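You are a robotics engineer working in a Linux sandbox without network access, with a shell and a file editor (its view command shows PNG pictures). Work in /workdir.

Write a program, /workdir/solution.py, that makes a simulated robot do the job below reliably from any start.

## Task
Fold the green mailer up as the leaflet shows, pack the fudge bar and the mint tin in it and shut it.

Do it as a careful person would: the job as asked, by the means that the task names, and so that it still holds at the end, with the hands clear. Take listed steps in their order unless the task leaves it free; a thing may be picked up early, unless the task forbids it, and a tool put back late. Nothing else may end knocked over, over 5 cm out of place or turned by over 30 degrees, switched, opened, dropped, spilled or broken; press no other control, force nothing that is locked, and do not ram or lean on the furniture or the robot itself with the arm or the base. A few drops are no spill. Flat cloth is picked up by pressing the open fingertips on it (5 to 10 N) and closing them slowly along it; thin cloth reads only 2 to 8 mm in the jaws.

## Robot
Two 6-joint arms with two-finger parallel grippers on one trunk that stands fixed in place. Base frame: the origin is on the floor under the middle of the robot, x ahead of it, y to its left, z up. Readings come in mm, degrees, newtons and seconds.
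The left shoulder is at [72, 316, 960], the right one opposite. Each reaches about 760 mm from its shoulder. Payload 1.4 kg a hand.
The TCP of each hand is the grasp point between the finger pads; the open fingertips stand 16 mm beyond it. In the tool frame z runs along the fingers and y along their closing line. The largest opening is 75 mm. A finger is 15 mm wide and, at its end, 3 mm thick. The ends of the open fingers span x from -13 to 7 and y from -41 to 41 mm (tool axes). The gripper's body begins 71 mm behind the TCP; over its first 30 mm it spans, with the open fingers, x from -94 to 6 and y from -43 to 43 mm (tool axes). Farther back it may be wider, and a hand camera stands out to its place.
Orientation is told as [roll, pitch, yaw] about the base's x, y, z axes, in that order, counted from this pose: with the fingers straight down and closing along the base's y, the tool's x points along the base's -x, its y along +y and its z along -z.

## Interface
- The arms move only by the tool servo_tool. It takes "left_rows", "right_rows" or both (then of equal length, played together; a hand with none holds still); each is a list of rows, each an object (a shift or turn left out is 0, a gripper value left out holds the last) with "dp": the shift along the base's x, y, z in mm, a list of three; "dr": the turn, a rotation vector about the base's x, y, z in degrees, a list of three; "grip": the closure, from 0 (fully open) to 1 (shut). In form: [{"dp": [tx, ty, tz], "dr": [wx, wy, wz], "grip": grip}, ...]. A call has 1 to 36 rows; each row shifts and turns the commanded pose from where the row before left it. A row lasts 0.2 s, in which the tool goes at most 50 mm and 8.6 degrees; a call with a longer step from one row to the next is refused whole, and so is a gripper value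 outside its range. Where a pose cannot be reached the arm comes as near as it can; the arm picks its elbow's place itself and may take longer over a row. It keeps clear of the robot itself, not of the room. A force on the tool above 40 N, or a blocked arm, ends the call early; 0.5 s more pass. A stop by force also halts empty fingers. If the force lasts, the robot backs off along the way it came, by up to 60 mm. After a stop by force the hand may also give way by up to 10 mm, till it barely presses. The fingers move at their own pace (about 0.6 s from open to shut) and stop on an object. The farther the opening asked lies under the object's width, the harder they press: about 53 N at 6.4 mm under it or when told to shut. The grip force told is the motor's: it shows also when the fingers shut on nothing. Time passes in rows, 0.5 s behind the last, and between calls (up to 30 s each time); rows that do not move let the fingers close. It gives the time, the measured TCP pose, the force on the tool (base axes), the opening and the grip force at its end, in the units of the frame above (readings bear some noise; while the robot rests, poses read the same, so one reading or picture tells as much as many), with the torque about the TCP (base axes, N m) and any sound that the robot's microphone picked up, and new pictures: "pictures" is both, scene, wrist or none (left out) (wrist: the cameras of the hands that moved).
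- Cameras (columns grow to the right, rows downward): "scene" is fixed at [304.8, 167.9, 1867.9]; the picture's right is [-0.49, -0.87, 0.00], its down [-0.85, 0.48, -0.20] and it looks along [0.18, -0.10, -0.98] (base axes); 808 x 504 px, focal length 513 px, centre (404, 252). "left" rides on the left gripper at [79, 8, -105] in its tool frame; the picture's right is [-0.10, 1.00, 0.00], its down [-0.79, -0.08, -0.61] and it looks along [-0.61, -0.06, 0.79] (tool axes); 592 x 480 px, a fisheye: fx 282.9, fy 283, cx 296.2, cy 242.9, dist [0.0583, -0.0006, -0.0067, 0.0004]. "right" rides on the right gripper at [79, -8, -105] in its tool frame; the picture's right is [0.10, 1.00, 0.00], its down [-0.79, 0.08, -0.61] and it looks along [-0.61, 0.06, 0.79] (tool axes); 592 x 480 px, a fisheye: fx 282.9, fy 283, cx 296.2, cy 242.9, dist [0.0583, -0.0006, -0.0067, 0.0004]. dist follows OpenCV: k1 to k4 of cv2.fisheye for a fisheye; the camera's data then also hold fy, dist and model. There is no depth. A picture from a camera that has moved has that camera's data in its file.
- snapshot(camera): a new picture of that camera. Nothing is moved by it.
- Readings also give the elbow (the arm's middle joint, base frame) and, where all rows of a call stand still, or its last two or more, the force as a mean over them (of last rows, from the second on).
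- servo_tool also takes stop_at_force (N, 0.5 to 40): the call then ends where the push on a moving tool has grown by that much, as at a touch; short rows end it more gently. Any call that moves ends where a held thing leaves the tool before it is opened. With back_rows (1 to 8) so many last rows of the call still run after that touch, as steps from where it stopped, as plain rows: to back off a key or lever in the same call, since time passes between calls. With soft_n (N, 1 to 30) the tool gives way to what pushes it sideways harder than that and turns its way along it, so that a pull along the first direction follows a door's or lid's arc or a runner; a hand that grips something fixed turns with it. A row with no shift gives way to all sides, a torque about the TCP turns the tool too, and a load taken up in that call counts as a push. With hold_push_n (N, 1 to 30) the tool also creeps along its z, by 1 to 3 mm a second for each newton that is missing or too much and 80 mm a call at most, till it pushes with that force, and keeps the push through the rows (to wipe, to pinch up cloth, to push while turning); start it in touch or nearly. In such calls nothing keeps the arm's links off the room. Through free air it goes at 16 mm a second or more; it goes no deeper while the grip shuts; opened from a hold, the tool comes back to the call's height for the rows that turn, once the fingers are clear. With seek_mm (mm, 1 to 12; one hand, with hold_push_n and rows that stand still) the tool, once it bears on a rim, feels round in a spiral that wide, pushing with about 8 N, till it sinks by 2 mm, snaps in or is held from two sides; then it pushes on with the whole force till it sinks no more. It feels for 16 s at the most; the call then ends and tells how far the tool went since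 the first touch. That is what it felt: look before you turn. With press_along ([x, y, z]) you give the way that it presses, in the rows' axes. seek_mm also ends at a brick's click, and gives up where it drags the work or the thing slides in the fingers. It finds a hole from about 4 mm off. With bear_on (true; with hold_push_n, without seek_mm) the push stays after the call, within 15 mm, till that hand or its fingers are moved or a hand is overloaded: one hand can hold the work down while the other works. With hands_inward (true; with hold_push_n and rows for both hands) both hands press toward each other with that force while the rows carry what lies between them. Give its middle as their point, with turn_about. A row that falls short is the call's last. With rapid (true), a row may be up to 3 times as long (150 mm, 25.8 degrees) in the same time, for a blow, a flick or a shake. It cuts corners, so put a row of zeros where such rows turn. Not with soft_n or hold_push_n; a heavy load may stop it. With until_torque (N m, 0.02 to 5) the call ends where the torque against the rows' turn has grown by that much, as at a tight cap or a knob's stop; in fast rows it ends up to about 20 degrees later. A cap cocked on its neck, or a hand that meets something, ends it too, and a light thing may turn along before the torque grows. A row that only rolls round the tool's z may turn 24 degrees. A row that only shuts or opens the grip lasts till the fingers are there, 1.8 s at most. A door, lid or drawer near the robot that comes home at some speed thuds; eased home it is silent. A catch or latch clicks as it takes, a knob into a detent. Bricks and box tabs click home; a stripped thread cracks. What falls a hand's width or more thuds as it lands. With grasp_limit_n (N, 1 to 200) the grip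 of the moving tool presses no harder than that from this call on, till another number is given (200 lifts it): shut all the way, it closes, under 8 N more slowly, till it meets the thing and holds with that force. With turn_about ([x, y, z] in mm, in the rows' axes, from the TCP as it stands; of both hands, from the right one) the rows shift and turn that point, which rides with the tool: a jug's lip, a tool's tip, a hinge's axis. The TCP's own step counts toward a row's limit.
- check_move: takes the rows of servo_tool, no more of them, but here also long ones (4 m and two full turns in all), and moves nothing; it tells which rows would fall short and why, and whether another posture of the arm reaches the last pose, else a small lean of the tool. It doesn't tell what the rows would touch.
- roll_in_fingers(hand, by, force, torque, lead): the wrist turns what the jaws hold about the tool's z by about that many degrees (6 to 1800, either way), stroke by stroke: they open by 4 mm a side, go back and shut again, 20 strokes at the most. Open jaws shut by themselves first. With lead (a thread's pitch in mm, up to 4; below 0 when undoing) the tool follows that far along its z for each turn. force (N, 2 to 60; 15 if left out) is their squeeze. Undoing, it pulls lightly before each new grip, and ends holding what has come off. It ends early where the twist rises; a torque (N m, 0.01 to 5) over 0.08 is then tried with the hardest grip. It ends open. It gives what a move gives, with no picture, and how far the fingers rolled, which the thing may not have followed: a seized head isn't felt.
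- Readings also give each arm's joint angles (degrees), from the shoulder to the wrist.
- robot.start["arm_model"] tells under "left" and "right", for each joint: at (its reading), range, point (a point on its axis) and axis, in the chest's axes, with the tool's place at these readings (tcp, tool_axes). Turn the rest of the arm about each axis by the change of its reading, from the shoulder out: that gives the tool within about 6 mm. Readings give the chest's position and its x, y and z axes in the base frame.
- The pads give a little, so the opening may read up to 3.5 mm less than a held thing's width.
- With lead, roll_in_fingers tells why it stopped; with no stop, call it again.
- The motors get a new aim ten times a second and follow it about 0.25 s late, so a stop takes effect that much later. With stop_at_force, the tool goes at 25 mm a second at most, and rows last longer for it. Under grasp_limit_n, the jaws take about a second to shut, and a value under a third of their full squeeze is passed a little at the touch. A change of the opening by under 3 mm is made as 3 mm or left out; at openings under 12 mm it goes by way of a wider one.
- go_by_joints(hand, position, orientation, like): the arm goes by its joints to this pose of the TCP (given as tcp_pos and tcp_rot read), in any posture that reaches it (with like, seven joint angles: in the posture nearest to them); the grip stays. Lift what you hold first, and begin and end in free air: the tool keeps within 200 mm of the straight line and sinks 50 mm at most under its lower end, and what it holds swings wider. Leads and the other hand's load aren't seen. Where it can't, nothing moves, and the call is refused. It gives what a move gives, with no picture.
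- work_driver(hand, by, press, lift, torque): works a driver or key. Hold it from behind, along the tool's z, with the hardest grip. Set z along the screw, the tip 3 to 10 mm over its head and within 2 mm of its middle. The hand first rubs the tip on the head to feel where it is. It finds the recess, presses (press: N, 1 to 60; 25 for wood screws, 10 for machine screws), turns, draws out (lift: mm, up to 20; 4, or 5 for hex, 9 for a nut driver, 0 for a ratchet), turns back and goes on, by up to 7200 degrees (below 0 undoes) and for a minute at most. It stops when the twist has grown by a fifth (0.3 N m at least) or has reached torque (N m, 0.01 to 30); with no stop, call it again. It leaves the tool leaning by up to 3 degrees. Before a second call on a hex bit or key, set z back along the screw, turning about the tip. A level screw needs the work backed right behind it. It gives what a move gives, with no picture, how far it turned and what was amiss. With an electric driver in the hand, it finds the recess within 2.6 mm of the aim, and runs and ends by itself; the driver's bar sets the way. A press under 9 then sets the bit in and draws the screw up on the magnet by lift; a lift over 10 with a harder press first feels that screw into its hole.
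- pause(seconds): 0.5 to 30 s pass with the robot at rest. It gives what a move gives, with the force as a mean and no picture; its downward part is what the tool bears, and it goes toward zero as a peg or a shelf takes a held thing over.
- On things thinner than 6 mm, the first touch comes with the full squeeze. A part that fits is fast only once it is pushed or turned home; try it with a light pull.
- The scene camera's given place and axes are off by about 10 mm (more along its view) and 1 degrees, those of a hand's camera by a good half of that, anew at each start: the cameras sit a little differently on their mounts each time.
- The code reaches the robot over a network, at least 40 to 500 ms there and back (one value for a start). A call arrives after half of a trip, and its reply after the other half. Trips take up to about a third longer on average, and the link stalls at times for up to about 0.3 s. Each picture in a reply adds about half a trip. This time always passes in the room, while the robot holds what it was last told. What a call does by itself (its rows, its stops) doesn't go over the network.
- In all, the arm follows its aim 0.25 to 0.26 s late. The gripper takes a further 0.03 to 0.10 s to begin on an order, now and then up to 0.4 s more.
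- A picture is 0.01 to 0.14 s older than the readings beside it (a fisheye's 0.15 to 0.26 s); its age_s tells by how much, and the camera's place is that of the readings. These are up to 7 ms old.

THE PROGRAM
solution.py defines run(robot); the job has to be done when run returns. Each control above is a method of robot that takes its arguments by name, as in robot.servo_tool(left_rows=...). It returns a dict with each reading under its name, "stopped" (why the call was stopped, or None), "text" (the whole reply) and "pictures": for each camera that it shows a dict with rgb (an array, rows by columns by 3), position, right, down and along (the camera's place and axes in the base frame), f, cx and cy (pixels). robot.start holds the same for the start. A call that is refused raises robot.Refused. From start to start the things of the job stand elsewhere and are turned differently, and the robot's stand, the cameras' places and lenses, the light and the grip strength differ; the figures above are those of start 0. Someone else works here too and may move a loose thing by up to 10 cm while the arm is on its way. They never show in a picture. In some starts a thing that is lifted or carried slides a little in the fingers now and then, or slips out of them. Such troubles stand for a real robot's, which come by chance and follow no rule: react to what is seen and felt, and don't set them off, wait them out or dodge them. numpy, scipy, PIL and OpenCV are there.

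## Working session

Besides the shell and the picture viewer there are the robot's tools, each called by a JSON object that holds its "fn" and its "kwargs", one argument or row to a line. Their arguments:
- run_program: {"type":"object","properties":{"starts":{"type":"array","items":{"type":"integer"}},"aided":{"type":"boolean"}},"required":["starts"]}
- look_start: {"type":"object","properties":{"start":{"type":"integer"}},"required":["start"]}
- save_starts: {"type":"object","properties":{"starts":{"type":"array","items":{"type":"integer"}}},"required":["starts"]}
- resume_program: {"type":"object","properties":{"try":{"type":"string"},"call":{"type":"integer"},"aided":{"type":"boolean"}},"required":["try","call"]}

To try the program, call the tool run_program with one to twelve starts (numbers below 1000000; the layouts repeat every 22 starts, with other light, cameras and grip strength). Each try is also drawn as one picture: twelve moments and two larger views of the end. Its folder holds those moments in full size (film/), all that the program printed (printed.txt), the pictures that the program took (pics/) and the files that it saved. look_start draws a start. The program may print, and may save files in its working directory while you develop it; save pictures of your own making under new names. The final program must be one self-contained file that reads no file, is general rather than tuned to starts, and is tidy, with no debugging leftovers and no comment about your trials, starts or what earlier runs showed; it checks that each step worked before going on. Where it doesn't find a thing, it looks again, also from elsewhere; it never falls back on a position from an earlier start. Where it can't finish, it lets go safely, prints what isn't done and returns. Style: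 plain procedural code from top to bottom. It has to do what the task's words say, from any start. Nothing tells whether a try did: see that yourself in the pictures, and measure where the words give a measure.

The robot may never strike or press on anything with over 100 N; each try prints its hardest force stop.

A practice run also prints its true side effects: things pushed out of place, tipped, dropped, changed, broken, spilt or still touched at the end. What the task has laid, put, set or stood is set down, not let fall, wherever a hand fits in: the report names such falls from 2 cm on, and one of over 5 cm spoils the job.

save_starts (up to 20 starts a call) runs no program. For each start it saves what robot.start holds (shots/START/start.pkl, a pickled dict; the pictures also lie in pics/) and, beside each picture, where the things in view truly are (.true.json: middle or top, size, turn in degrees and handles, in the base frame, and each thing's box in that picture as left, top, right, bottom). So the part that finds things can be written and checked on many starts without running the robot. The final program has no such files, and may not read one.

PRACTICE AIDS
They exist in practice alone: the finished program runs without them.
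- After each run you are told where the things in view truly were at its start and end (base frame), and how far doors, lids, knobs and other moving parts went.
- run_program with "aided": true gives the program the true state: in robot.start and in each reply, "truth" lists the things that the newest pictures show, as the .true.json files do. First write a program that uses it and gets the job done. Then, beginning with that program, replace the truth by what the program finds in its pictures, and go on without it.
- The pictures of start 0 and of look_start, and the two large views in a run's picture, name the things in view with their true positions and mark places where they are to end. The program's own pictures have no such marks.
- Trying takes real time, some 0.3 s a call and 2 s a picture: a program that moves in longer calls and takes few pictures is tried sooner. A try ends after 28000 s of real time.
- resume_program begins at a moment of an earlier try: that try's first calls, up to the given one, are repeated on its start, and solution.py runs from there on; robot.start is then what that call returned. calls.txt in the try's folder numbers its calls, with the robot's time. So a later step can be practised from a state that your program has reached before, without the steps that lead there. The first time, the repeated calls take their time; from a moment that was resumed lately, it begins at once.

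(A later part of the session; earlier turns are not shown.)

{"fn": "run_program", "kwargs": {
  "starts": [0,2,3,5,6,8,11,12,13,15,16,17],
  "aided": true
}}

```text
start 0: the program ran to its end; ended at 586 s after 300 calls; force stops 1, the hardest at 44 N; side effects: none; picture: runs/063_start0/film.png
truly, at the start (base frame, mm): green mailer middle [486.0, 256.0, 741.0], turned -158.0 degrees; fudge bar middle [556.0, 480.0, 749.0], turned -37.0 degrees; green mailer inside top [487.0, 253.0, 743.0], turned -158.0 degrees; mint tin middle [545.0, -157.0, 749.0], turned 26.0 degrees; chocolate mousse middle [400.0, -600.0, 769.0], turned -90.0 degrees; green mailer right front ear middle [347.0, 295.0, 741.0], turned to -0.0 degrees (shut 90.0, open 0.0); pistachio mousse middle [400.0, -675.0, 769.0], turned -90.0 degrees; green mailer front wall middle [454.0, 338.0, 741.0], turned to 0.0 degrees (shut 90.0, open 0.0); green mailer right inner wall middle [305.0, 185.0, 741.0], turned to -0.0 degrees (shut 90.0, open 0.0); green mailer right wall top middle [337.0, 198.0, 741.0], turned to -0.0 degrees (shut 90.0, open 0.0); green mailer right outer wall middle [370.0, 210.0, 741.0], turned to -0.0 degrees (shut 90.0, open 0.0); raspberry mousse middle [400.0, -750.0, 769.0], turned -90.0 degrees; green mailer left front ear middle [561.0, 379.0, 741.0], turned to -0.0 degrees (shut 90.0, open 0.0)
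truly, at the end (base frame, mm): green mailer middle [410.0, 4.0, 741.0], turned -89.0 degrees; fudge bar middle [556.0, 480.0, 749.0], turned -37.0 degrees; green mailer inside top [414.0, 4.0, 743.0], turned -89.0 degrees; mint tin middle [402.0, -433.0, 749.0], turned 0.0 degrees; green mailer left inner wall middle [405.0, 198.0, 742.0], turned to 0.0 degrees (shut 90.0, open 0.0); green mailer left wall top middle [406.0, 164.0, 742.0], turned to 0.0 degrees (shut 90.0, open 0.0); green mailer left lid wing middle [467.0, 111.0, 860.0], turned to 0.0 degrees (shut 90.0, open 0.0); green mailer right lid wing middle [472.0, -100.0, 860.0], turned to 1.2 degrees (shut 90.0, open 0.0); green mailer right wall top middle [413.0, -86.0, 805.0], turned to 87.8 degrees (shut 90.0, open 0.0); green mailer left front ear middle [376.0, 91.0, 772.0], turned to 95.2 degrees (shut 90.0, open 0.0); green mailer left outer wall middle [407.0, 129.0, 742.0], turned to 0.0 degrees (shut 90.0, open 0.0); green mailer right outer wall middle [413.0, -90.0, 773.0], turned to 89.6 degrees (shut 90.0, open 0.0); green mailer right inner wall middle [412.0, -83.0, 774.0], turned to 91.5 degrees (shut 90.0, open 0.0); green mailer left back ear middle [440.0, 95.0, 772.0], turned to 89.7 degrees (shut 90.0, open 0.0); chocolate mousse middle [400.0, -600.0, 769.0], turned -90.0 degrees; green mailer tuck flap middle [472.0, 5.0, 942.0], turned to 1.0 degrees (shut 90.0, open 0.0)
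truly, parts that move: green mailer right front ear turns from 90 (shut) to 0 (open) degrees: -0 at the start, -7.4 to 156.8 on the way, 89.5 at the end; green mailer front wall turns from 90 (shut) to 0 (open) degrees: 0 at the start, 0 to 138.5 on the way, 88.7 at the end; green mailer right inner wall turns from 90 (shut) to 0 (open) degrees: -0 at the start, -0 to 110 on the way, 91.5 at the end; green mailer right wall top turns from 90 (shut) to 0 (open) degrees: -0 at the start, -0.1 to 97.2 on the way, 87.8 at the end; green mailer right outer wall turns from 90 (shut) to 0 (open) degrees: -0 at the start, -0.1 to 90.3 on the way, 89.6 at the end; green mailer left front ear turns from 90 (shut) to 0 (open) degrees: -0 at the start, -7.4 to 165.6 on the way, 95.2 at the end; green mailer right back ear turns from 90 (shut) to 0 (open) degrees: 0 at the start, -29.2 to 148 on the way, 89.5 at the end; green mailer back wall turns from 90 (shut) to 0 (open) degrees: -0 at the start, -0 to 148.6 on the way, 88.7 at the end
While rolling the right wall in: a move was cut short: out of reach.
While rolling the right wall in: a move was cut short: out of reach.
While rolling the right wall in: a move was cut short: out of reach.
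Stopped: rolling the right wall in didn't work. Not done: rolling the right wall in, rolling the left wall in, packing the fudge bar, packing the mint tin, folding the right wing, folding the left wing, folding the tuck, shutting the lid

start 2: the program ran to its end; ended at 709 s after 395 calls; force stops 2, the hardest at 57 N; side effects: none; picture: runs/063_start2/film.png
truly, at the start (base frame, mm): green mailer middle [416.0, 110.0, 741.0], turned -80.0 degrees; fudge bar middle [475.0, 385.0, 749.0], turned 67.0 degrees; green mailer inside top [420.0, 111.0, 743.0], turned -80.0 degrees; mint tin middle [527.0, -181.0, 749.0], turned 31.0 degrees; chocolate mousse middle [350.0, -600.0, 769.0], turned -90.0 degrees; green mailer left wall top middle [387.0, 268.0, 741.0], turned to 0.0 degrees (shut 90.0, open 0.0); green mailer left inner wall middle [381.0, 301.0, 741.0], turned to 0.0 degrees (shut 90.0, open 0.0); green mailer left outer wall middle [394.0, 233.0, 741.0], turned to -0.0 degrees (shut 90.0, open 0.0); green mailer left front ear middle [310.0, 208.0, 741.0], turned to -0.0 degrees (shut 90.0, open 0.0); green mailer left back ear middle [481.0, 239.0, 741.0], turned to 0.0 degrees (shut 90.0, open 0.0); pistachio mousse middle [350.0, -675.0, 769.0], turned -90.0 degrees; green mailer front wall middle [330.0, 94.0, 741.0], turned to 0.0 degrees (shut 90.0, open 0.0); green mailer back wall middle [503.0, 126.0, 741.0], turned to -0.0 degrees (shut 90.0, open 0.0); green mailer left lid wing middle [569.0, 245.0, 741.0], turned to 0.0 degrees (shut 90.0, open 0.0); raspberry mousse middle [350.0, -750.0, 769.0], turned -90.0 degrees; red napkin middle [541.0, -700.0, 762.0], its own corners [[464.0, -722.0, 745.0],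 [534.0, -794.0, 741.0], [616.0, -786.0, 772.0], [459.0, -585.0, 744.0]], 18% lying open
truly, at the end (base frame, mm): green mailer middle [383.0, 10.0, 741.0], turned -88.0 degrees; fudge bar middle [359.0, 437.0, 749.0], turned 0.0 degrees; green mailer inside top [387.0, 10.0, 743.0], turned -88.0 degrees; mint tin middle [364.0, -436.0, 749.0], turned -1.0 degrees; green mailer left lid wing middle [436.0, 116.0, 860.0], turned to 0.1 degrees (shut 90.0, open 0.0); green mailer left wall top middle [380.0, 100.0, 805.0], turned to 88.2 degrees (shut 90.0, open 0.0); green mailer right lid wing middle [441.0, -94.0, 860.0], turned to 1.2 degrees (shut 90.0, open 0.0); green mailer right wall top middle [385.0, -81.0, 805.0], turned to 88.4 degrees (shut 90.0, open 0.0); green mailer left outer wall middle [380.0, 103.0, 773.0], turned to 89.6 degrees (shut 90.0, open 0.0); green mailer left inner wall middle [380.0, 96.0, 774.0], turned to 91.2 degrees (shut 90.0, open 0.0); green mailer right outer wall middle [385.0, -84.0, 773.0], turned to 89.6 degrees (shut 90.0, open 0.0); green mailer right inner wall middle [385.0, -77.0, 774.0], turned to 90.9 degrees (shut 90.0, open 0.0); chocolate mousse middle [350.0, -600.0, 769.0], turned -90.0 degrees; green mailer tuck flap middle [437.0, 11.0, 942.0], turned to 1.1 degrees (shut 90.0, open 0.0); green mailer lid middle [439.0, 11.0, 859.0], turned to 0.0 degrees (shut 90.0, open 0.0); green mailer front wall middle [326.0, 8.0, 773.0], turned to 89.3 degrees (shut 90.0, open 0.0)
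truly, parts that move: green mailer left wall top turns from 90 (shut) to 0 (open) degrees: 0 at the start, -0.1 to 91.2 on the way, 88.2 at the end; green mailer left inner wall turns from 90 (shut) to 0 (open) degrees: 0 at the start, 0 to 111.1 on the way, 91.2 at the end; green mailer left outer wall turns from 90 (shut) to 0 (open) degrees: -0 at the start, -0 to 90.4 on the way, 89.6 at the end; green mailer left front ear turns from 90 (shut) to 0 (open) degrees: -0 at the start, -5.7 to 164.8 on the way, 89.5 at the end; green mailer left back ear turns from 90 (shut) to 0 (open) degrees: 0 at the start, -39.1 to 158.7 on the way, 89.5 at the end; green mailer front wall turns from 90 (shut) to 0 (open) degrees: 0 at the start, 0 to 137.6 on the way, 89.3 at the end; green mailer back wall turns from 90 (shut) to 0 (open) degrees: -0 at the start, -0 to 151.1 on the way, 90.4 at the end; green mailer left lid wing turns from 90 (shut) to 0 (open) degrees: 0 at the start, 0 to 0.1 on the way, 0.1 at the end
While rolling the left wall in: a move was cut short: out of reach.
While rolling the left wall in: a move was cut short: out of reach.
While rolling the left wall in: a move was cut short: out of reach.
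Stopped: rolling the left wall in didn't work. Not done: rolling the left wall in, packing the fudge bar, packing the mint tin, folding the right wing, folding the left wing, folding the tuck, shutting the lid

start 3: the program ran to its end; ended at 216 s after 136 calls; force stops 0; side effects: none; picture: runs/063_start3/film.png
truly, at the start (base frame, mm): green mailer middle [312.0, 98.0, 741.0], turned -96.0 degrees; fudge bar middle [442.0, 396.0, 749.0], turned -150.0 degrees; green mailer inside top [316.0, 98.0, 743.0], turned -96.0 degrees; mint tin middle [320.0, -225.0, 749.0], turned -97.0 degrees; green mailer right outer wall middle [298.0, -26.0, 741.0], turned to -0.0 degrees (shut 90.0, open 0.0); green mailer right wall top middle [294.0, -60.0, 741.0], turned to 0.0 degrees (shut 90.0, open 0.0); green mailer right front ear middle [213.0, -6.0, 741.0], turned to -0.0 degrees (shut 90.0, open 0.0); green mailer right inner wall middle [290.0, -94.0, 741.0], turned to 0.0 degrees (shut 90.0, open 0.0); green mailer right back ear middle [385.0, -25.0, 741.0], turned to 0.0 degrees (shut 90.0, open 0.0); green mailer front wall middle [225.0, 108.0, 741.0], turned to 0.0 degrees (shut 90.0, open 0.0); green mailer left wall top middle [330.0, 257.0, 741.0], turned to 0.0 degrees (shut 90.0, open 0.0); green mailer left outer wall middle [326.0, 223.0, 741.0], turned to -0.0 degrees (shut 90.0, open 0.0); green mailer left inner wall middle [334.0, 291.0, 741.0], turned to 0.0 degrees (shut 90.0, open 0.0); green mailer left back ear middle [411.0, 203.0, 741.0], turned to 0.0 degrees (shut 90.0, open 0.0); green mailer back wall middle [400.0, 89.0, 741.0], turned to -0.0 degrees (shut 90.0, open 0.0); green mailer left front ear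 middle [239.0, 222.0, 741.0], turned to -0.0 degrees (shut 90.0, open 0.0)
truly, at the end (base frame, mm): green mailer middle [342.0, -39.0, 742.0], turned -3.0 degrees; fudge bar middle [346.0, 436.0, 749.0], turned 180.0 degrees; green mailer inside top [342.0, -35.0, 743.0], turned -3.0 degrees; mint tin middle [351.0, -400.0, 749.0], turned -180.0 degrees; green mailer tuck flap middle [357.0, 217.0, 741.0], turned to 0.0 degrees (shut 90.0, open 0.0); green mailer left lid wing middle [247.0, 141.0, 742.0], turned to 0.0 degrees (shut 90.0, open 0.0); chocolate mousse middle [250.0, -550.0, 769.0], turned -90.0 degrees; green mailer lid middle [352.0, 135.0, 742.0], turned to -0.0 degrees (shut 90.0, open 0.0); green mailer front wall middle [336.0, -127.0, 742.0], turned to -0.0 degrees (shut 90.0, open 0.0); green mailer left front ear middle [222.0, -119.0, 742.0], turned to 0.1 degrees (shut 90.0, open 0.0); green mailer right front ear middle [451.0, -133.0, 742.0], turned to 0.0 degrees (shut 90.0, open 0.0); green mailer right lid wing middle [457.0, 129.0, 742.0], turned to 0.1 degrees (shut 90.0, open 0.0); green mailer left back ear middle [232.0, 54.0, 742.0], turned to 0.0 degrees (shut 90.0, open 0.0); pistachio mousse middle [250.0, -625.0, 769.0], turned -90.0 degrees; green mailer back wall middle [347.0, 49.0, 742.0], turned to -0.0 degrees (shut 90.0, open 0.0); green mailer left outer wall middle [217.0, -32.0, 742.0], turned to 0.0 degrees (shut 90.0, open 0.0)
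truly, parts that move: green mailer right outer wall turns from 90 (shut) to 0 (open) degrees: -0 at the start, -0 to -0 on the way, 0 at the end; green mailer right wall top turns from 90 (shut) to 0 (open) degrees: 0 at the start, 0 to 0.1 on the way, -0 at the end; green mailer right front ear turns from 90 (shut) to 0 (open) degrees: -0 at the start, -0 to -0 on the way, 0 at the end; green mailer right inner wall turns from 90 (shut) to 0 (open) degrees: 0 at the start, 0 to 0 on the way, 0 at the end; green mailer right back ear turns from 90 (shut) to 0 (open) degrees: 0 at the start, 0 to 0 on the way, 0 at the end; green mailer front wall turns from 90 (shut) to 0 (open) degrees: 0 at the start, 0 to 0 on the way, -0 at the end; green mailer left wall top turns from 90 (shut) to 0 (open) degrees: 0 at the start, 0 to 0 on the way, -0 at the end; green mailer left outer wall turns from 90 (shut) to 0 (open) degrees: -0 at the start, -0 to -0 on the way, 0 at the end
While putting the mint tin aside: no hand can take the mint tin.
While putting the mint tin aside: no hand can take the mint tin.
While putting the mint tin aside: no hand can take the mint tin.
While putting the mint tin aside: no hand can take the mint tin.
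While putting the mint tin aside: no hand can take the mint tin.
Stopped: putting the mint tin aside didn't work. Not done: putting the mint tin aside, starting the front wall, folding the back wall up, folding the front wall up, turning the mailer, folding the left ears in, folding the right ears in, rolling the right wall in, rolling the left wall in, packing the fudge bar, packing the mint tin, folding the right wing, folding the left wing, folding the tuck, shutting the lid

start 5: the program ran to its end; ended at 349 s after 186 calls; force stops 0; side effects: none; picture: runs/063_start5/film.png
truly, at the start (base frame, mm): green mailer middle [343.0, -16.0, 741.0], turned -84.0 degrees; fudge bar middle [443.0, 392.0, 749.0], turned 143.0 degrees; green mailer inside top [347.0, -16.0, 743.0], turned -84.0 degrees; mint tin middle [378.0, -335.0, 749.0], turned -107.0 degrees; green mailer right wall top middle [359.0, -175.0, 741.0], turned to 0.0 degrees (shut 90.0, open 0.0); green mailer right outer wall middle [355.0, -140.0, 741.0], turned to -0.0 degrees (shut 90.0, open 0.0); green mailer left inner wall middle [323.0, 177.0, 741.0], turned to 0.0 degrees (shut 90.0, open 0.0); green mailer right inner wall middle [362.0, -209.0, 741.0], turned to 0.0 degrees (shut 90.0, open 0.0); green mailer left wall top middle [327.0, 143.0, 741.0], turned to 0.0 degrees (shut 90.0, open 0.0); green mailer right back ear middle [441.0, -122.0, 741.0], turned to 0.0 degrees (shut 90.0, open 0.0); green mailer left outer wall middle [330.0, 108.0, 741.0], turned to -0.0 degrees (shut 90.0, open 0.0); green mailer right front ear middle [268.0, -139.0, 741.0], turned to -0.0 degrees (shut 90.0, open 0.0); green mailer left back ear middle [417.0, 107.0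, 741.0], turned to 0.0 degrees (shut 90.0, open 0.0); green mailer left front ear middle [245.0, 89.0, 741.0], turned to -0.0 degrees (shut 90.0, open 0.0); green mailer back wall middle [431.0, -7.0, 741.0], turned to -0.0 degrees (shut 90.0, open 0.0); green mailer front wall middle [256.0, -25.0, 741.0], turned to 0.0 degrees (shut 90.0, open 0.0)
truly, at the end (base frame, mm): green mailer middle [334.0, -60.0, 741.0], turned -2.0 degrees; fudge bar middle [362.0, 432.0, 749.0], turned -180.0 degrees; green mailer inside top [334.0, -56.0, 743.0], turned -2.0 degrees; mint tin middle [361.0, -434.0, 749.0], turned -180.0 degrees; green mailer front wall middle [331.0, -145.0, 753.0], turned to 21.9 degrees (shut 90.0, open 0.0); green mailer tuck flap middle [338.0, 54.0, 934.0], turned to 1.1 degrees (shut 90.0, open 0.0); green mailer left front ear middle [216.0, -140.0, 753.0], turned to 0.0 degrees (shut 90.0, open 0.0); green mailer right front ear middle [446.0, -148.0, 753.0], turned to -0.0 degrees (shut 90.0, open 0.0); green mailer lid middle [337.0, 31.0, 854.0], turned to 0.2 degrees (shut 90.0, open 0.0); green mailer left lid wing middle [232.0, 35.0, 855.0], turned to 0.2 degrees (shut 90.0, open 0.0); green mailer right lid wing middle [443.0, 27.0, 855.0], turned to 0.1 degrees (shut 90.0, open 0.0); green mailer left outer wall middle [209.0, -55.0, 742.0], turned to 0.0 degrees (shut 90.0, open 0.0); green mailer back wall middle [336.0, 6.0, 772.0], turned to 73.2 degrees (shut 90.0, open 0.0); green mailer left wall top middle [174.0, -54.0, 742.0], turned to -0.0 degrees (shut 90.0, open 0.0); green mailer left back ear middle [222.0, 15.0, 769.0], turned to -11.9 degrees (shut 90.0, open 0.0); green mailer right outer wall middle [459.0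, -64.0, 742.0], turned to 0.0 degrees (shut 90.0, open 0.0)
truly, parts that move: green mailer right wall top turns from 90 (shut) to 0 (open) degrees: 0 at the start, 0 to 0.1 on the way, 0.1 at the end; green mailer right outer wall turns from 90 (shut) to 0 (open) degrees: -0 at the start, -0 to 0.3 on the way, 0 at the end; green mailer left inner wall turns from 90 (shut) to 0 (open) degrees: 0 at the start, 0 to 0 on the way, -0 at the end; green mailer right inner wall turns from 90 (shut) to 0 (open) degrees: 0 at the start, 0 to 0 on the way, 0 at the end; green mailer left wall top turns from 90 (shut) to 0 (open) degrees: 0 at the start, 0 to 0 on the way, -0 at the end; green mailer right back ear turns from 90 (shut) to 0 (open) degrees: 0 at the start, -26.9 to 0 on the way, -11.9 at the end; green mailer left outer wall turns from 90 (shut) to 0 (open) degrees: -0 at the start, -1.6 to 0.6 on the way, 0 at the end; green mailer right front ear turns from 90 (shut) to 0 (open) degrees: -0 at the start, -0 to -0 on the way, -0 at the end
While folding the front wall up: a move was cut short: out of reach.
While folding the front wall up: a move was cut short: out of reach.
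While folding the front wall up: a move was cut short: out of reach.
Stopped: folding the front wall up didn't work. Not done: folding the front wall up, turning the mailer, folding the left ears in, folding the right ears in, rolling the right wall in, rolling the left wall in, packing the fudge bar, packing the mint tin, folding the right wing, folding the left wing, folding the tuck, shutting the lid

start 6: the program ran to its end; ended at 828 s after 421 calls; force stops 0; side effects: none; picture: runs/063_start6/film.png
truly, at the start (base frame, mm): green mailer middle [447.0, 123.0, 741.0], turned -145.0 degrees; fudge bar middle [330.0, 312.0, 749.0], turned -75.0 degrees; green mailer inside top [450.0, 120.0, 743.0], turned -145.0 degrees; mint tin middle [332.0, -123.0, 749.0], turned 11.0 degrees; green mailer right inner wall middle [289.0, 10.0, 741.0], turned to 0.0 degrees (shut 90.0, open 0.0); green mailer right wall top middle [317.0, 30.0, 741.0], turned to 0.0 degrees (shut 90.0, open 0.0); green mailer right outer wall middle [345.0, 51.0, 741.0], turned to -0.0 degrees (shut 90.0, open 0.0); green mailer right back ear middle [404.0, -14.0, 741.0], turned to 0.0 degrees (shut 90.0, open 0.0); green mailer right front ear middle [303.0, 127.0, 741.0], turned to -0.0 degrees (shut 90.0, open 0.0); green mailer right lid wing middle [463.0, -80.0, 741.0], turned to 0.0 degrees (shut 90.0, open 0.0); green mailer front wall middle [396.0, 194.0, 741.0], turned to 0.0 degrees (shut 90.0, open 0.0); green mailer back wall middle [498.0, 51.0, 741.0], turned to -0.0 degrees (shut 90.0, open 0.0); green mailer left front ear middle [491.0, 260.0, 741.0], turned to -0.0 degrees (shut 90.0, open 0.0); green mailer lid middle [548.0, -19.0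, 741.0], turned to -0.0 degrees (shut 90.0, open 0.0); green mailer left outer wall middle [549.0, 195.0, 741.0], turned to -0.0 degrees (shut 90.0, open 0.0); green mailer tuck flap middle [596.0, -87.0, 741.0], turned to -0.0 degrees (shut 90.0, open 0.0)
truly, at the end (base frame, mm): green mailer left wall top middle [413.0, 91.0, 805.0], turned to 89.1 degrees (shut 90.0, open 0.0); green mailer right wall top middle [415.0, -90.0, 805.0], turned to 88.1 degrees (shut 90.0, open 0.0); green mailer left outer wall middle [413.0, 94.0, 773.0], turned to 89.6 degrees (shut 90.0, open 0.0); green mailer left inner wall middle [413.0, 87.0, 774.0], turned to 90.3 degrees (shut 90.0, open 0.0); green mailer right outer wall middle [415.0, -93.0, 773.0], turned to 89.6 degrees (shut 90.0, open 0.0); green mailer left lid wing middle [414.0, 79.0, 779.0], turned to 99.9 degrees (shut 90.0, open 0.0); green mailer right inner wall middle [415.0, -86.0, 774.0], turned to 91.2 degrees (shut 90.0, open 0.0); green mailer right lid wing middle [415.0, -77.0, 779.0], turned to 100.6 degrees (shut 90.0, open 0.0); chocolate mousse middle [300.0, -650.0, 769.0], turned -90.0 degrees; green mailer front wall middle [357.0, 0.0, 773.0], turned to 89.3 degrees (shut 90.0, open 0.0); green mailer lid middle [414.0, 1.0, 802.0], turned to 91.3 degrees (shut 90.0, open 0.0); green mailer back wall middle [470.0, 1.0, 773.0], turned to 91.1 degrees (shut 90.0, open 0.0); pistachio mousse middle [300.0, -725.0, 769.0], turned -90.0 degrees
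truly, parts that move: green mailer right inner wall turns from 90 (shut) to 0 (open) degrees: 0 at the start, 0 to 111 on the way, 91.2 at the end; green mailer right wall top turns from 90 (shut) to 0 (open) degrees: 0 at the start, -0.1 to 89.1 on the way, 88.1 at the end; green mailer right outer wall turns from 90 (shut) to 0 (open) degrees: -0 at the start, -0 to 90.3 on the way, 89.6 at the end; green mailer right back ear turns from 90 (shut) to 0 (open) degrees: 0 at the start, -29.4 to 155.7 on the way, 89.5 at the end; green mailer right front ear turns from 90 (shut) to 0 (open) degrees: -0 at the start, -8.3 to 156.8 on the way, 89.5 at the end; green mailer right lid wing turns from 90 (shut) to 0 (open) degrees: 0 at the start, 0 to 172 on the way, 100.6 at the end; green mailer front wall turns from 90 (shut) to 0 (open) degrees: 0 at the start, 0 to 138.9 on the way, 89.3 at the end; green mailer back wall turns from 90 (shut) to 0 (open) degrees: -0 at the start, -0 to 148.6 on the way, 91.1 at the end
While putting the mint tin aside: the mint tin is no longer where it was.
The mailer is folded, packed and shut.

start 8: the program ran to its end; ended at 615 s after 324 calls; force stops 0; side effects: none; picture: runs/063_start8/film.png
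truly, at the start (base frame, mm): green mailer middle [483.0, -111.0, 741.0], turned -1.0 degrees; fudge bar middle [448.0, 249.0, 749.0], turned -77.0 degrees; green mailer inside top [483.0, -107.0, 743.0], turned -1.0 degrees; mint tin middle [318.0, -384.0, 749.0], turned -94.0 degrees; green mailer left front ear middle [367.0, -196.0, 741.0], turned to -0.0 degrees (shut 90.0, open 0.0); green mailer left wall top middle [323.0, -108.0, 741.0], turned to 0.0 degrees (shut 90.0, open 0.0); green mailer left inner wall middle [289.0, -108.0, 741.0], turned to 0.0 degrees (shut 90.0, open 0.0); green mailer left outer wall middle [358.0, -109.0, 741.0], turned to -0.0 degrees (shut 90.0, open 0.0); green mailer front wall middle [482.0, -199.0, 741.0], turned to 0.0 degrees (shut 90.0, open 0.0); green mailer left back ear middle [369.0, -23.0, 741.0], turned to 0.0 degrees (shut 90.0, open 0.0); green mailer back wall middle [484.0, -23.0, 741.0], turned to -0.0 degrees (shut 90.0, open 0.0); green mailer right front ear middle [597.0, -199.0, 741.0], turned to -0.0 degrees (shut 90.0, open 0.0); green mailer left lid wing middle [381.0, 65.0, 741.0], turned to 0.0 degrees (shut 90.0, open 0.0); green mailer right outer wall middle [608.0, -113.0, 741.0], turned to -0.0 degrees (shut 90.0, open 0.0); green mailer lid middle [486.0, 63.0, 741.0], turned to -0.0 degrees (shut 90.0, open 0.0); green mailer right wall top middle [643.0, -114.0, 741.0], turned to 0.0 degrees (shut 90.0, open 0.0)
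truly, at the end (base frame, mm): green mailer middle [388.0, 2.0, 741.0], turned -91.0 degrees; fudge bar middle [400.0, 34.0, 752.0], turned -2.0 degrees; green mailer inside top [392.0, 2.0, 743.0], turned -91.0 degrees; mint tin middle [302.0, -352.0, 749.0], turned 5.0 degrees; green mailer left lid wing middle [447.0, 107.0, 860.0], turned to 0.1 degrees (shut 90.0, open 0.0); green mailer right lid wing middle [443.0, -104.0, 860.0], turned to 1.3 degrees (shut 90.0, open 0.0); green mailer left wall top middle [390.0, 93.0, 805.0], turned to 88.9 degrees (shut 90.0, open 0.0); green mailer right wall top middle [387.0, -88.0, 805.0], turned to 88.1 degrees (shut 90.0, open 0.0); green mailer left outer wall middle [390.0, 96.0, 773.0], turned to 89.6 degrees (shut 90.0, open 0.0); green mailer right outer wall middle [387.0, -91.0, 773.0], turned to 89.6 degrees (shut 90.0, open 0.0); green mailer left inner wall middle [390.0, 89.0, 774.0], turned to 90.4 degrees (shut 90.0, open 0.0); green mailer right inner wall middle [387.0, -84.0, 774.0], turned to 91.2 degrees (shut 90.0, open 0.0); green mailer tuck flap middle [445.0, 1.0, 942.0], turned to 1.1 degrees (shut 90.0, open 0.0); green mailer front wall middle [332.0, 3.0, 773.0], turned to 89.7 degrees (shut 90.0, open 0.0); green mailer lid middle [446.0, 1.0, 859.0], turned to 0.5 degrees (shut 90.0, open 0.0); green mailer back wall middle [445.0, 1.0, 773.0], turned to 89.4 degrees (shut 90.0, open 0.0)
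truly, parts that move: green mailer left front ear turns from 90 (shut) to 0 (open) degrees: -0 at the start, -10.8 to 161.5 on the way, 89.5 at the end; green mailer left wall top turns from 90 (shut) to 0 (open) degrees: 0 at the start, 0 to 89.2 on the way, 88.9 at the end; green mailer left inner wall turns from 90 (shut) to 0 (open) degrees: 0 at the start, 0 to 111.1 on the way, 90.4 at the end; green mailer left outer wall turns from 90 (shut) to 0 (open) degrees: -0 at the start, -0 to 90.4 on the way, 89.6 at the end; green mailer front wall turns from 90 (shut) to 0 (open) degrees: 0 at the start, 0 to 140.1 on the way, 89.7 at the end; green mailer left back ear turns from 90 (shut) to 0 (open) degrees: 0 at the start, -38.4 to 155.7 on the way, 89.5 at the end; green mailer back wall turns from 90 (shut) to 0 (open) degrees: -0 at the start, -0 to 150.9 on the way, 89.4 at the end; green mailer right front ear turns from 90 (shut) to 0 (open) degrees: -0 at the start, -10.8 to 166.7 on the way, 89.5 at the end
While rolling the right wall in: the left hand hasn't got the card.
While packing the mint tin: the mint tin is no longer where it was.
While packing the mint tin: no hand can take the mint tin.
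While packing the mint tin: no hand can take the mint tin.
While packing the mint tin: no hand can take the mint tin.
While packing the mint tin: no hand can take the mint tin.
Stopped: packing the mint tin didn't work. Not done: packing the mint tin, folding the right wing, folding the left wing, folding the tuck, shutting the lid

start 11: the program ran to its end; ended at 671 s after 375 calls; force stops 0; side effects: none; picture: runs/063_start11/film.png
truly, at the start (base frame, mm): green mailer middle [420.0, -54.0, 741.0], turned -97.0 degrees; fudge bar middle [311.0, 246.0, 749.0], turned 164.0 degrees; green mailer inside top [424.0, -54.0, 743.0], turned -97.0 degrees; mint tin middle [428.0, -488.0, 749.0], turned -123.0 degrees; green mailer right front ear middle [319.0, -157.0, 742.0], turned to 0.0 degrees (shut 90.0, open 0.0); green mailer right inner wall middle [395.0, -247.0, 742.0], turned to -0.0 degrees (shut 90.0, open 0.0); green mailer right wall top middle [400.0, -213.0, 742.0], turned to -0.0 degrees (shut 90.0, open 0.0); green mailer left front ear middle [348.0, 71.0, 741.0], turned to -0.0 degrees (shut 90.0, open 0.0); green mailer right outer wall middle [404.0, -178.0, 742.0], turned to 0.0 degrees (shut 90.0, open 0.0); green mailer front wall middle [333.0, -43.0, 741.0], turned to 0.0 degrees (shut 90.0, open 0.0); green mailer left outer wall middle [436.0, 70.0, 741.0], turned to -0.0 degrees (shut 90.0, open 0.0); green mailer right back ear middle [491.0, -179.0, 741.0], turned to 0.0 degrees (shut 90.0, open 0.0); green mailer left wall top middle [440.0, 105.0, 741.0], turned to -0.0 degrees (shut 90.0, open 0.0); green mailer left inner wall middle [444.0, 139.0, 741.0], turned to -0.0 degrees (shut 90.0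, open 0.0); green mailer back wall middle [507.0, -65.0, 741.0], turned to -0.0 degrees (shut 90.0, open 0.0); green mailer left back ear middle [520.0, 49.0, 741.0], turned to 0.0 degrees (shut 90.0, open 0.0)
truly, at the end (base frame, mm): green mailer middle [386.0, -6.0, 741.0], turned -92.0 degrees; fudge bar middle [359.0, 437.0, 749.0], turned 180.0 degrees; green mailer inside top [390.0, -6.0, 743.0], turned -92.0 degrees; mint tin middle [428.0, -488.0, 749.0], turned -123.0 degrees; green mailer left inner wall middle [392.0, 188.0, 742.0], turned to -0.1 degrees (shut 90.0, open 0.0); green mailer right lid wing middle [442.0, -113.0, 860.0], turned to 1.2 degrees (shut 90.0, open 0.0); green mailer right wall top middle [383.0, -96.0, 805.0], turned to 86.1 degrees (shut 90.0, open 0.0); green mailer left wall top middle [391.0, 154.0, 742.0], turned to -0.0 degrees (shut 90.0, open 0.0); green mailer left lid wing middle [449.0, 97.0, 860.0], turned to 0.1 degrees (shut 90.0, open 0.0); green mailer right outer wall middle [383.0, -100.0, 773.0], turned to 89.6 degrees (shut 90.0, open 0.0); green mailer right inner wall middle [384.0, -93.0, 774.0], turned to 93.3 degrees (shut 90.0, open 0.0); green mailer left front ear middle [357.0, 85.0, 772.0], turned to 90.0 degrees (shut 90.0, open 0.0); green mailer left outer wall middle [390.0, 119.0, 742.0], turned to 0.1 degrees (shut 90.0, open 0.0); green mailer right back ear middle [415.0, -97.0, 772.0], turned to 89.5 degrees (shut 90.0, open 0.0); green mailer left back ear middle [421.0, 83.0, 772.0], turned to 90.4 degrees (shut 90.0, open 0.0); green mailer tuck flap middle [447.0, -8.0, 942.0], turned to 1.1 degrees (shut 90.0, open 0.0)
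truly, parts that move: green mailer right front ear turns from 90 (shut) to 0 (open) degrees: 0 at the start, -6 to 162.3 on the way, 89.5 at the end; green mailer right inner wall turns from 90 (shut) to 0 (open) degrees: -0 at the start, -0 to 111 on the way, 93.3 at the end; green mailer right wall top turns from 90 (shut) to 0 (open) degrees: -0 at the start, -0 to 90.4 on the way, 86.1 at the end; green mailer left front ear turns from 90 (shut) to 0 (open) degrees: -0 at the start, -6 to 157.3 on the way, 90 at the end; green mailer right outer wall turns from 90 (shut) to 0 (open) degrees: 0 at the start, 0 to 90.4 on the way, 89.6 at the end; green mailer front wall turns from 90 (shut) to 0 (open) degrees: 0 at the start, 0 to 137.8 on the way, 88.2 at the end; green mailer left outer wall turns from 90 (shut) to 0 (open) degrees: -0 at the start, -0 to 0.6 on the way, 0.1 at the end; green mailer right back ear turns from 90 (shut) to 0 (open) degrees: 0 at the start, -28.6 to 153.1 on the way, 89.5 at the end
While rolling the right wall in: a move was cut short: out of reach.
While rolling the right wall in: a move was cut short: out of reach.
While rolling the right wall in: a move was cut short: out of reach.
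Stopped: rolling the right wall in didn't work. Not done: rolling the right wall in, rolling the left wall in, packing the fudge bar, packing the mint tin, folding the right wing, folding the left wing, folding the tuck, shutting the lid

start 12: the program ran to its end; ended at 148 s after 70 calls; force stops 0; side effects: none; picture: runs/063_start12/film.png
truly, at the start (base frame, mm): green mailer middle [454.0, 126.0, 741.0], turned -92.0 degrees; fudge bar middle [542.0, 503.0, 749.0], turned -158.0 degrees; green mailer inside top [458.0, 126.0, 743.0], turned -92.0 degrees; mint tin middle [392.0, -195.0, 749.0], turned -7.0 degrees; green mailer right front ear middle [365.0, 14.0, 741.0], turned to -0.0 degrees (shut 90.0, open 0.0); green mailer left front ear middle [371.0, 243.0, 741.0], turned to -0.0 degrees (shut 90.0, open 0.0); green mailer right wall top middle [450.0, -34.0, 741.0], turned to 0.0 degrees (shut 90.0, open 0.0); green mailer front wall middle [367.0, 129.0, 741.0], turned to 0.0 degrees (shut 90.0, open 0.0); green mailer right outer wall middle [451.0, 1.0, 741.0], turned to -0.0 degrees (shut 90.0, open 0.0); green mailer right inner wall middle [449.0, -68.0, 741.0], turned to 0.0 degrees (shut 90.0, open 0.0); green mailer left outer wall middle [458.0, 251.0, 741.0], turned to -0.0 degrees (shut 90.0, open 0.0); green mailer left wall top middle [459.0, 286.0, 741.0], turned to 0.0 degrees (shut 90.0, open 0.0); green mailer left inner wall middle [460.0, 320.0, 741.0], turned to 0.0 degrees (shut 90.0, open 0.0); green mailer right back ear middle [538.0, 9.0, 741.0], turned to 0.0 degrees (shut 90.0, open 0.0); green mailer left back ear middle [544.0, 239.0, 741.0], turned to 0.0 degrees (shut 90.0, open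 0.0); green mailer back wall middle [543.0, 124.0, 741.0], turned to -0.0 degrees (shut 90.0, open 0.0)
truly, at the end (base frame, mm): green mailer middle [454.0, 126.0, 741.0], turned -92.0 degrees; fudge bar middle [542.0, 503.0, 749.0], turned -158.0 degrees; green mailer inside top [458.0, 126.0, 743.0], turned -92.0 degrees; mint tin middle [349.0, -404.0, 749.0], turned -1.0 degrees; green mailer left front ear middle [371.0, 243.0, 741.0], turned to -0.0 degrees (shut 90.0, open 0.0); green mailer left inner wall middle [460.0, 320.0, 741.0], turned to 0.0 degrees (shut 90.0, open 0.0); green mailer left wall top middle [459.0, 286.0, 741.0], turned to 0.0 degrees (shut 90.0, open 0.0); green mailer left outer wall middle [458.0, 251.0, 741.0], turned to -0.0 degrees (shut 90.0, open 0.0); chocolate mousse middle [350.0, -550.0, 769.0], turned -90.0 degrees; green mailer front wall middle [367.0, 129.0, 741.0], turned to 0.0 degrees (shut 90.0, open 0.0); green mailer left back ear middle [544.0, 239.0, 741.0], turned to 0.0 degrees (shut 90.0, open 0.0); pistachio mousse middle [350.0, -625.0, 769.0], turned -90.0 degrees; green mailer right inner wall middle [449.0, -68.0, 741.0], turned to 0.0 degrees (shut 90.0, open 0.0); green mailer right front ear middle [365.0, 14.0, 741.0], turned to -0.0 degrees (shut 90.0, open 0.0); green mailer back wall middle [543.0, 124.0, 741.0], turned to -0.0 degrees (shut 90.0, open 0.0); green mailer right wall top middle [450.0, -34.0, 741.0], turned to 0.0 degrees (shut 90.0, open 0.0)
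truly, parts that move: green mailer right front ear turns from 90 (shut) to 0 (open) degrees: -0 at the start, -0 to -0 on the way, -0 at the end; green mailer left front ear turns from 90 (shut) to 0 (open) degrees: -0 at the start, -0 to -0 on the way, -0 at the end; green mailer right wall top turns from 90 (shut) to 0 (open) degrees: 0 at the start, 0 to 0 on the way, 0 at the end; green mailer front wall turns from 90 (shut) to 0 (open) degrees: 0 at the start, 0 to 0 on the way, 0 at the end; green mailer right outer wall turns from 90 (shut) to 0 (open) degrees: -0 at the start, -0 to -0 on the way, -0 at the end; green mailer right inner wall turns from 90 (shut) to 0 (open) degrees: 0 at the start, 0 to 0 on the way, 0 at the end; green mailer left outer wall turns from 90 (shut) to 0 (open) degrees: -0 at the start, -0 to -0 on the way, -0 at the end; green mailer left wall top turns from 90 (shut) to 0 (open) degrees: 0 at the start, 0 to 0 on the way, 0 at the end
Stopped: the mint tin doesn't show as it should. Not done: putting the mint tin aside, laying the blank out, putting the fudge bar aside, putting the mint tin aside, starting the front wall, folding the back wall up, folding the front wall up, turning the mailer, folding the left ears in, folding the right ears in, rolling the right wall in, rolling the left wall in, packing the fudge bar, packing the mint tin, folding the right wing, folding the left wing, folding the tuck, shutting the lid

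start 13: the program ran to its end; ended at 755 s after 407 calls; force stops 0; side effects: none; picture: runs/063_start13/film.png
truly, at the start (base frame, mm): green mailer middle [401.0, 46.0, 741.0], turned -73.0 degrees; fudge bar middle [503.0, 413.0, 749.0], turned 114.0 degrees; green mailer inside top [405.0, 47.0, 743.0], turned -73.0 degrees; mint tin middle [412.0, -285.0, 749.0], turned 178.0 degrees; green mailer right front ear middle [351.0, -89.0, 741.0], turned to -0.0 degrees (shut 90.0, open 0.0); green mailer front wall middle [317.0, 21.0, 741.0], turned to 0.0 degrees (shut 90.0, open 0.0); green mailer right outer wall middle [437.0, -74.0, 741.0], turned to -0.0 degrees (shut 90.0, open 0.0); green mailer right wall top middle [446.0, -108.0, 741.0], turned to 0.0 degrees (shut 90.0, open 0.0); green mailer right inner wall middle [456.0, -140.0, 741.0], turned to 0.0 degrees (shut 90.0, open 0.0); green mailer left front ear middle [285.0, 131.0, 741.0], turned to -0.0 degrees (shut 90.0, open 0.0); green mailer right back ear middle [517.0, -40.0, 741.0], turned to 0.0 degrees (shut 90.0, open 0.0); green mailer left outer wall middle [365.0, 166.0, 741.0], turned to -0.0 degrees (shut 90.0, open 0.0); green mailer back wall middle [486.0, 71.0, 741.0], turned to -0.0 degrees (shut 90.0, open 0.0); green mailer left inner wall middle [346.0, 232.0, 741.0], turned to 0.0 degrees (shut 90.0, open 0.0); green mailer left wall top middle [355.0, 199.0, 741.0], turned to 0.0 degrees (shut 90.0, open 0.0); green mailer left back ear middle [451.0, 181.0, 741.0], turned to 0.0 degrees (shut 90.0, open 0.0)
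truly, at the end (base frame, mm): green mailer middle [414.0, -1.0, 741.0], turned -92.0 degrees; fudge bar middle [416.0, 28.0, 752.0], turned 177.0 degrees; green mailer inside top [418.0, -1.0, 743.0], turned -92.0 degrees; mint tin middle [417.0, -38.0, 752.0], turned 178.0 degrees; green mailer right wall top middle [411.0, -91.0, 805.0], turned to 88.0 degrees (shut 90.0, open 0.0); green mailer right lid wing middle [444.0, -79.0, 859.0], turned to 99.9 degrees (shut 90.0, open 0.0); green mailer right outer wall middle [411.0, -94.0, 773.0], turned to 89.6 degrees (shut 90.0, open 0.0); green mailer left lid wing middle [449.0, 83.0, 859.0], turned to 83.8 degrees (shut 90.0, open 0.0); green mailer left wall top middle [417.0, 90.0, 805.0], turned to 88.6 degrees (shut 90.0, open 0.0); green mailer right inner wall middle [411.0, -87.0, 774.0], turned to 91.3 degrees (shut 90.0, open 0.0); green mailer left outer wall middle [417.0, 93.0, 773.0], turned to 89.6 degrees (shut 90.0, open 0.0); green mailer left inner wall middle [417.0, 86.0, 774.0], turned to 90.7 degrees (shut 90.0, open 0.0); green mailer tuck flap middle [466.0, -2.0, 942.0], turned to 1.1 degrees (shut 90.0, open 0.0); green mailer lid middle [469.0, -2.0, 859.0], turned to 1.6 degrees (shut 90.0, open 0.0); green mailer front wall middle [357.0, 1.0, 773.0], turned to 89.6 degrees (shut 90.0, open 0.0); chocolate mousse middle [350.0, -650.0, 769.0], turned -90.0 degrees
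truly, parts that move: green mailer right front ear turns from 90 (shut) to 0 (open) degrees: -0 at the start, -8.8 to 158.4 on the way, 89.5 at the end; green mailer front wall turns from 90 (shut) to 0 (open) degrees: 0 at the start, 0 to 139.2 on the way, 89.6 at the end; green mailer right outer wall turns from 90 (shut) to 0 (open) degrees: -0 at the start, -0 to 90.4 on the way, 89.6 at the end; green mailer right wall top turns from 90 (shut) to 0 (open) degrees: 0 at the start, 0 to 88.8 on the way, 88 at the end; green mailer right inner wall turns from 90 (shut) to 0 (open) degrees: 0 at the start, 0 to 110.2 on the way, 91.3 at the end; green mailer left front ear turns from 90 (shut) to 0 (open) degrees: -0 at the start, -8.8 to 165.9 on the way, 89.5 at the end; green mailer right back ear turns from 90 (shut) to 0 (open) degrees: 0 at the start, -27.8 to 152.1 on the way, 89.5 at the end; green mailer left outer wall turns from 90 (shut) to 0 (open) degrees: -0 at the start, -0.7 to 90.4 on the way, 89.6 at the end
While folding the tuck: the right hand can't reach its path.
While folding the tuck: the right hand can't reach its path.
While folding the tuck: the right hand can't reach its path.
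Stopped: folding the tuck didn't work. Not done: folding the tuck, shutting the lid

start 15: the program ran to its end; ended at 612 s after 316 calls; force stops 1, the hardest at 40 N; side effects: none; picture: runs/063_start15/film.png
truly, at the start (base frame, mm): green mailer middle [419.0, 20.0, 741.0], turned -61.0 degrees; fudge bar middle [399.0, 317.0, 749.0], turned 122.0 degrees; green mailer inside top [423.0, 22.0, 743.0], turned -61.0 degrees; mint tin middle [565.0, -313.0, 749.0], turned 69.0 degrees; green mailer left front ear middle [288.0, 79.0, 741.0], turned to -0.0 degrees (shut 90.0, open 0.0); green mailer left outer wall middle [359.0, 129.0, 741.0], turned to -0.0 degrees (shut 90.0, open 0.0); green mailer left wall top middle [342.0, 160.0, 741.0], turned to 0.0 degrees (shut 90.0, open 0.0); green mailer left inner wall middle [325.0, 190.0, 741.0], turned to 0.0 degrees (shut 90.0, open 0.0); green mailer right front ear middle [399.0, -123.0, 741.0], turned to -0.0 degrees (shut 90.0, open 0.0); green mailer front wall middle [342.0, -23.0, 741.0], turned to 0.0 degrees (shut 90.0, open 0.0); green mailer left back ear middle [439.0, 162.0, 741.0], turned to 0.0 degrees (shut 90.0, open 0.0); green mailer right outer wall middle [479.0, -90.0, 741.0], turned to -0.0 degrees (shut 90.0, open 0.0); green mailer right wall top middle [496.0, -120.0, 741.0], turned to 0.0 degrees (shut 90.0, open 0.0); green mailer back wall middle [496.0, 62.0, 741.0], turned to -0.0 degrees (shut 90.0, open 0.0); green mailer right inner wall middle [513.0, -150.0, 741.0], turned to 0.0 degrees (shut 90.0, open 0.0); green mailer left lid wing middle [521.0, 196.0, 741.0], turned to 0.0 degrees (shut 90.0, open 0.0)
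truly, at the end (base frame, mm): green mailer middle [397.0, 0.0, 741.0], turned -89.0 degrees; fudge bar middle [358.0, 433.0, 749.0], turned 180.0 degrees; green mailer inside top [401.0, 0.0, 743.0], turned -89.0 degrees; mint tin middle [354.0, -433.0, 749.0], turned 0.0 degrees; green mailer left inner wall middle [394.0, 194.0, 742.0], turned to -0.0 degrees (shut 90.0, open 0.0); green mailer left wall top middle [394.0, 160.0, 742.0], turned to -0.0 degrees (shut 90.0, open 0.0); green mailer left lid wing middle [454.0, 106.0, 860.0], turned to 0.1 degrees (shut 90.0, open 0.0); green mailer right lid wing middle [456.0, -104.0, 860.0], turned to 1.3 degrees (shut 90.0, open 0.0); green mailer right wall top middle [398.0, -90.0, 805.0], turned to 82.4 degrees (shut 90.0, open 0.0); green mailer left outer wall middle [395.0, 125.0, 742.0], turned to 0.2 degrees (shut 90.0, open 0.0); green mailer left front ear middle [363.0, 88.0, 772.0], turned to 95.1 degrees (shut 90.0, open 0.0); green mailer right outer wall middle [398.0, -93.0, 773.0], turned to 89.6 degrees (shut 90.0, open 0.0); green mailer right inner wall middle [398.0, -86.0, 774.0], turned to 96.9 degrees (shut 90.0, open 0.0); green mailer left back ear middle [427.0, 92.0, 772.0], turned to 86.3 degrees (shut 90.0, open 0.0); green mailer right back ear middle [430.0, -89.0, 772.0], turned to 89.5 degrees (shut 90.0, open 0.0); green mailer tuck flap middle [456.0, 1.0, 942.0], turned to 1.1 degrees (shut 90.0, open 0.0)
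truly, parts that move: green mailer left front ear turns from 90 (shut) to 0 (open) degrees: -0 at the start, -4.5 to 165.6 on the way, 95.1 at the end; green mailer left outer wall turns from 90 (shut) to 0 (open) degrees: -0 at the start, -0 to 0.7 on the way, 0.2 at the end; green mailer left wall top turns from 90 (shut) to 0 (open) degrees: 0 at the start, -0.1 to 0 on the way, -0 at the end; green mailer left inner wall turns from 90 (shut) to 0 (open) degrees: 0 at the start, 0 to 0 on the way, -0 at the end; green mailer right front ear turns from 90 (shut) to 0 (open) degrees: -0 at the start, -4.5 to 158.4 on the way, 89.5 at the end; green mailer front wall turns from 90 (shut) to 0 (open) degrees: 0 at the start, 0 to 137 on the way, 89.2 at the end; green mailer left back ear turns from 90 (shut) to 0 (open) degrees: 0 at the start, -32.3 to 151 on the way, 86.3 at the end; green mailer right outer wall turns from 90 (shut) to 0 (open) degrees: -0 at the start, -0 to 90.1 on the way, 89.6 at the end
While rolling the right wall in: a move was cut short: out of reach.
While rolling the right wall in: a move was cut short: out of reach.
While rolling the right wall in: a move was cut short: out of reach.
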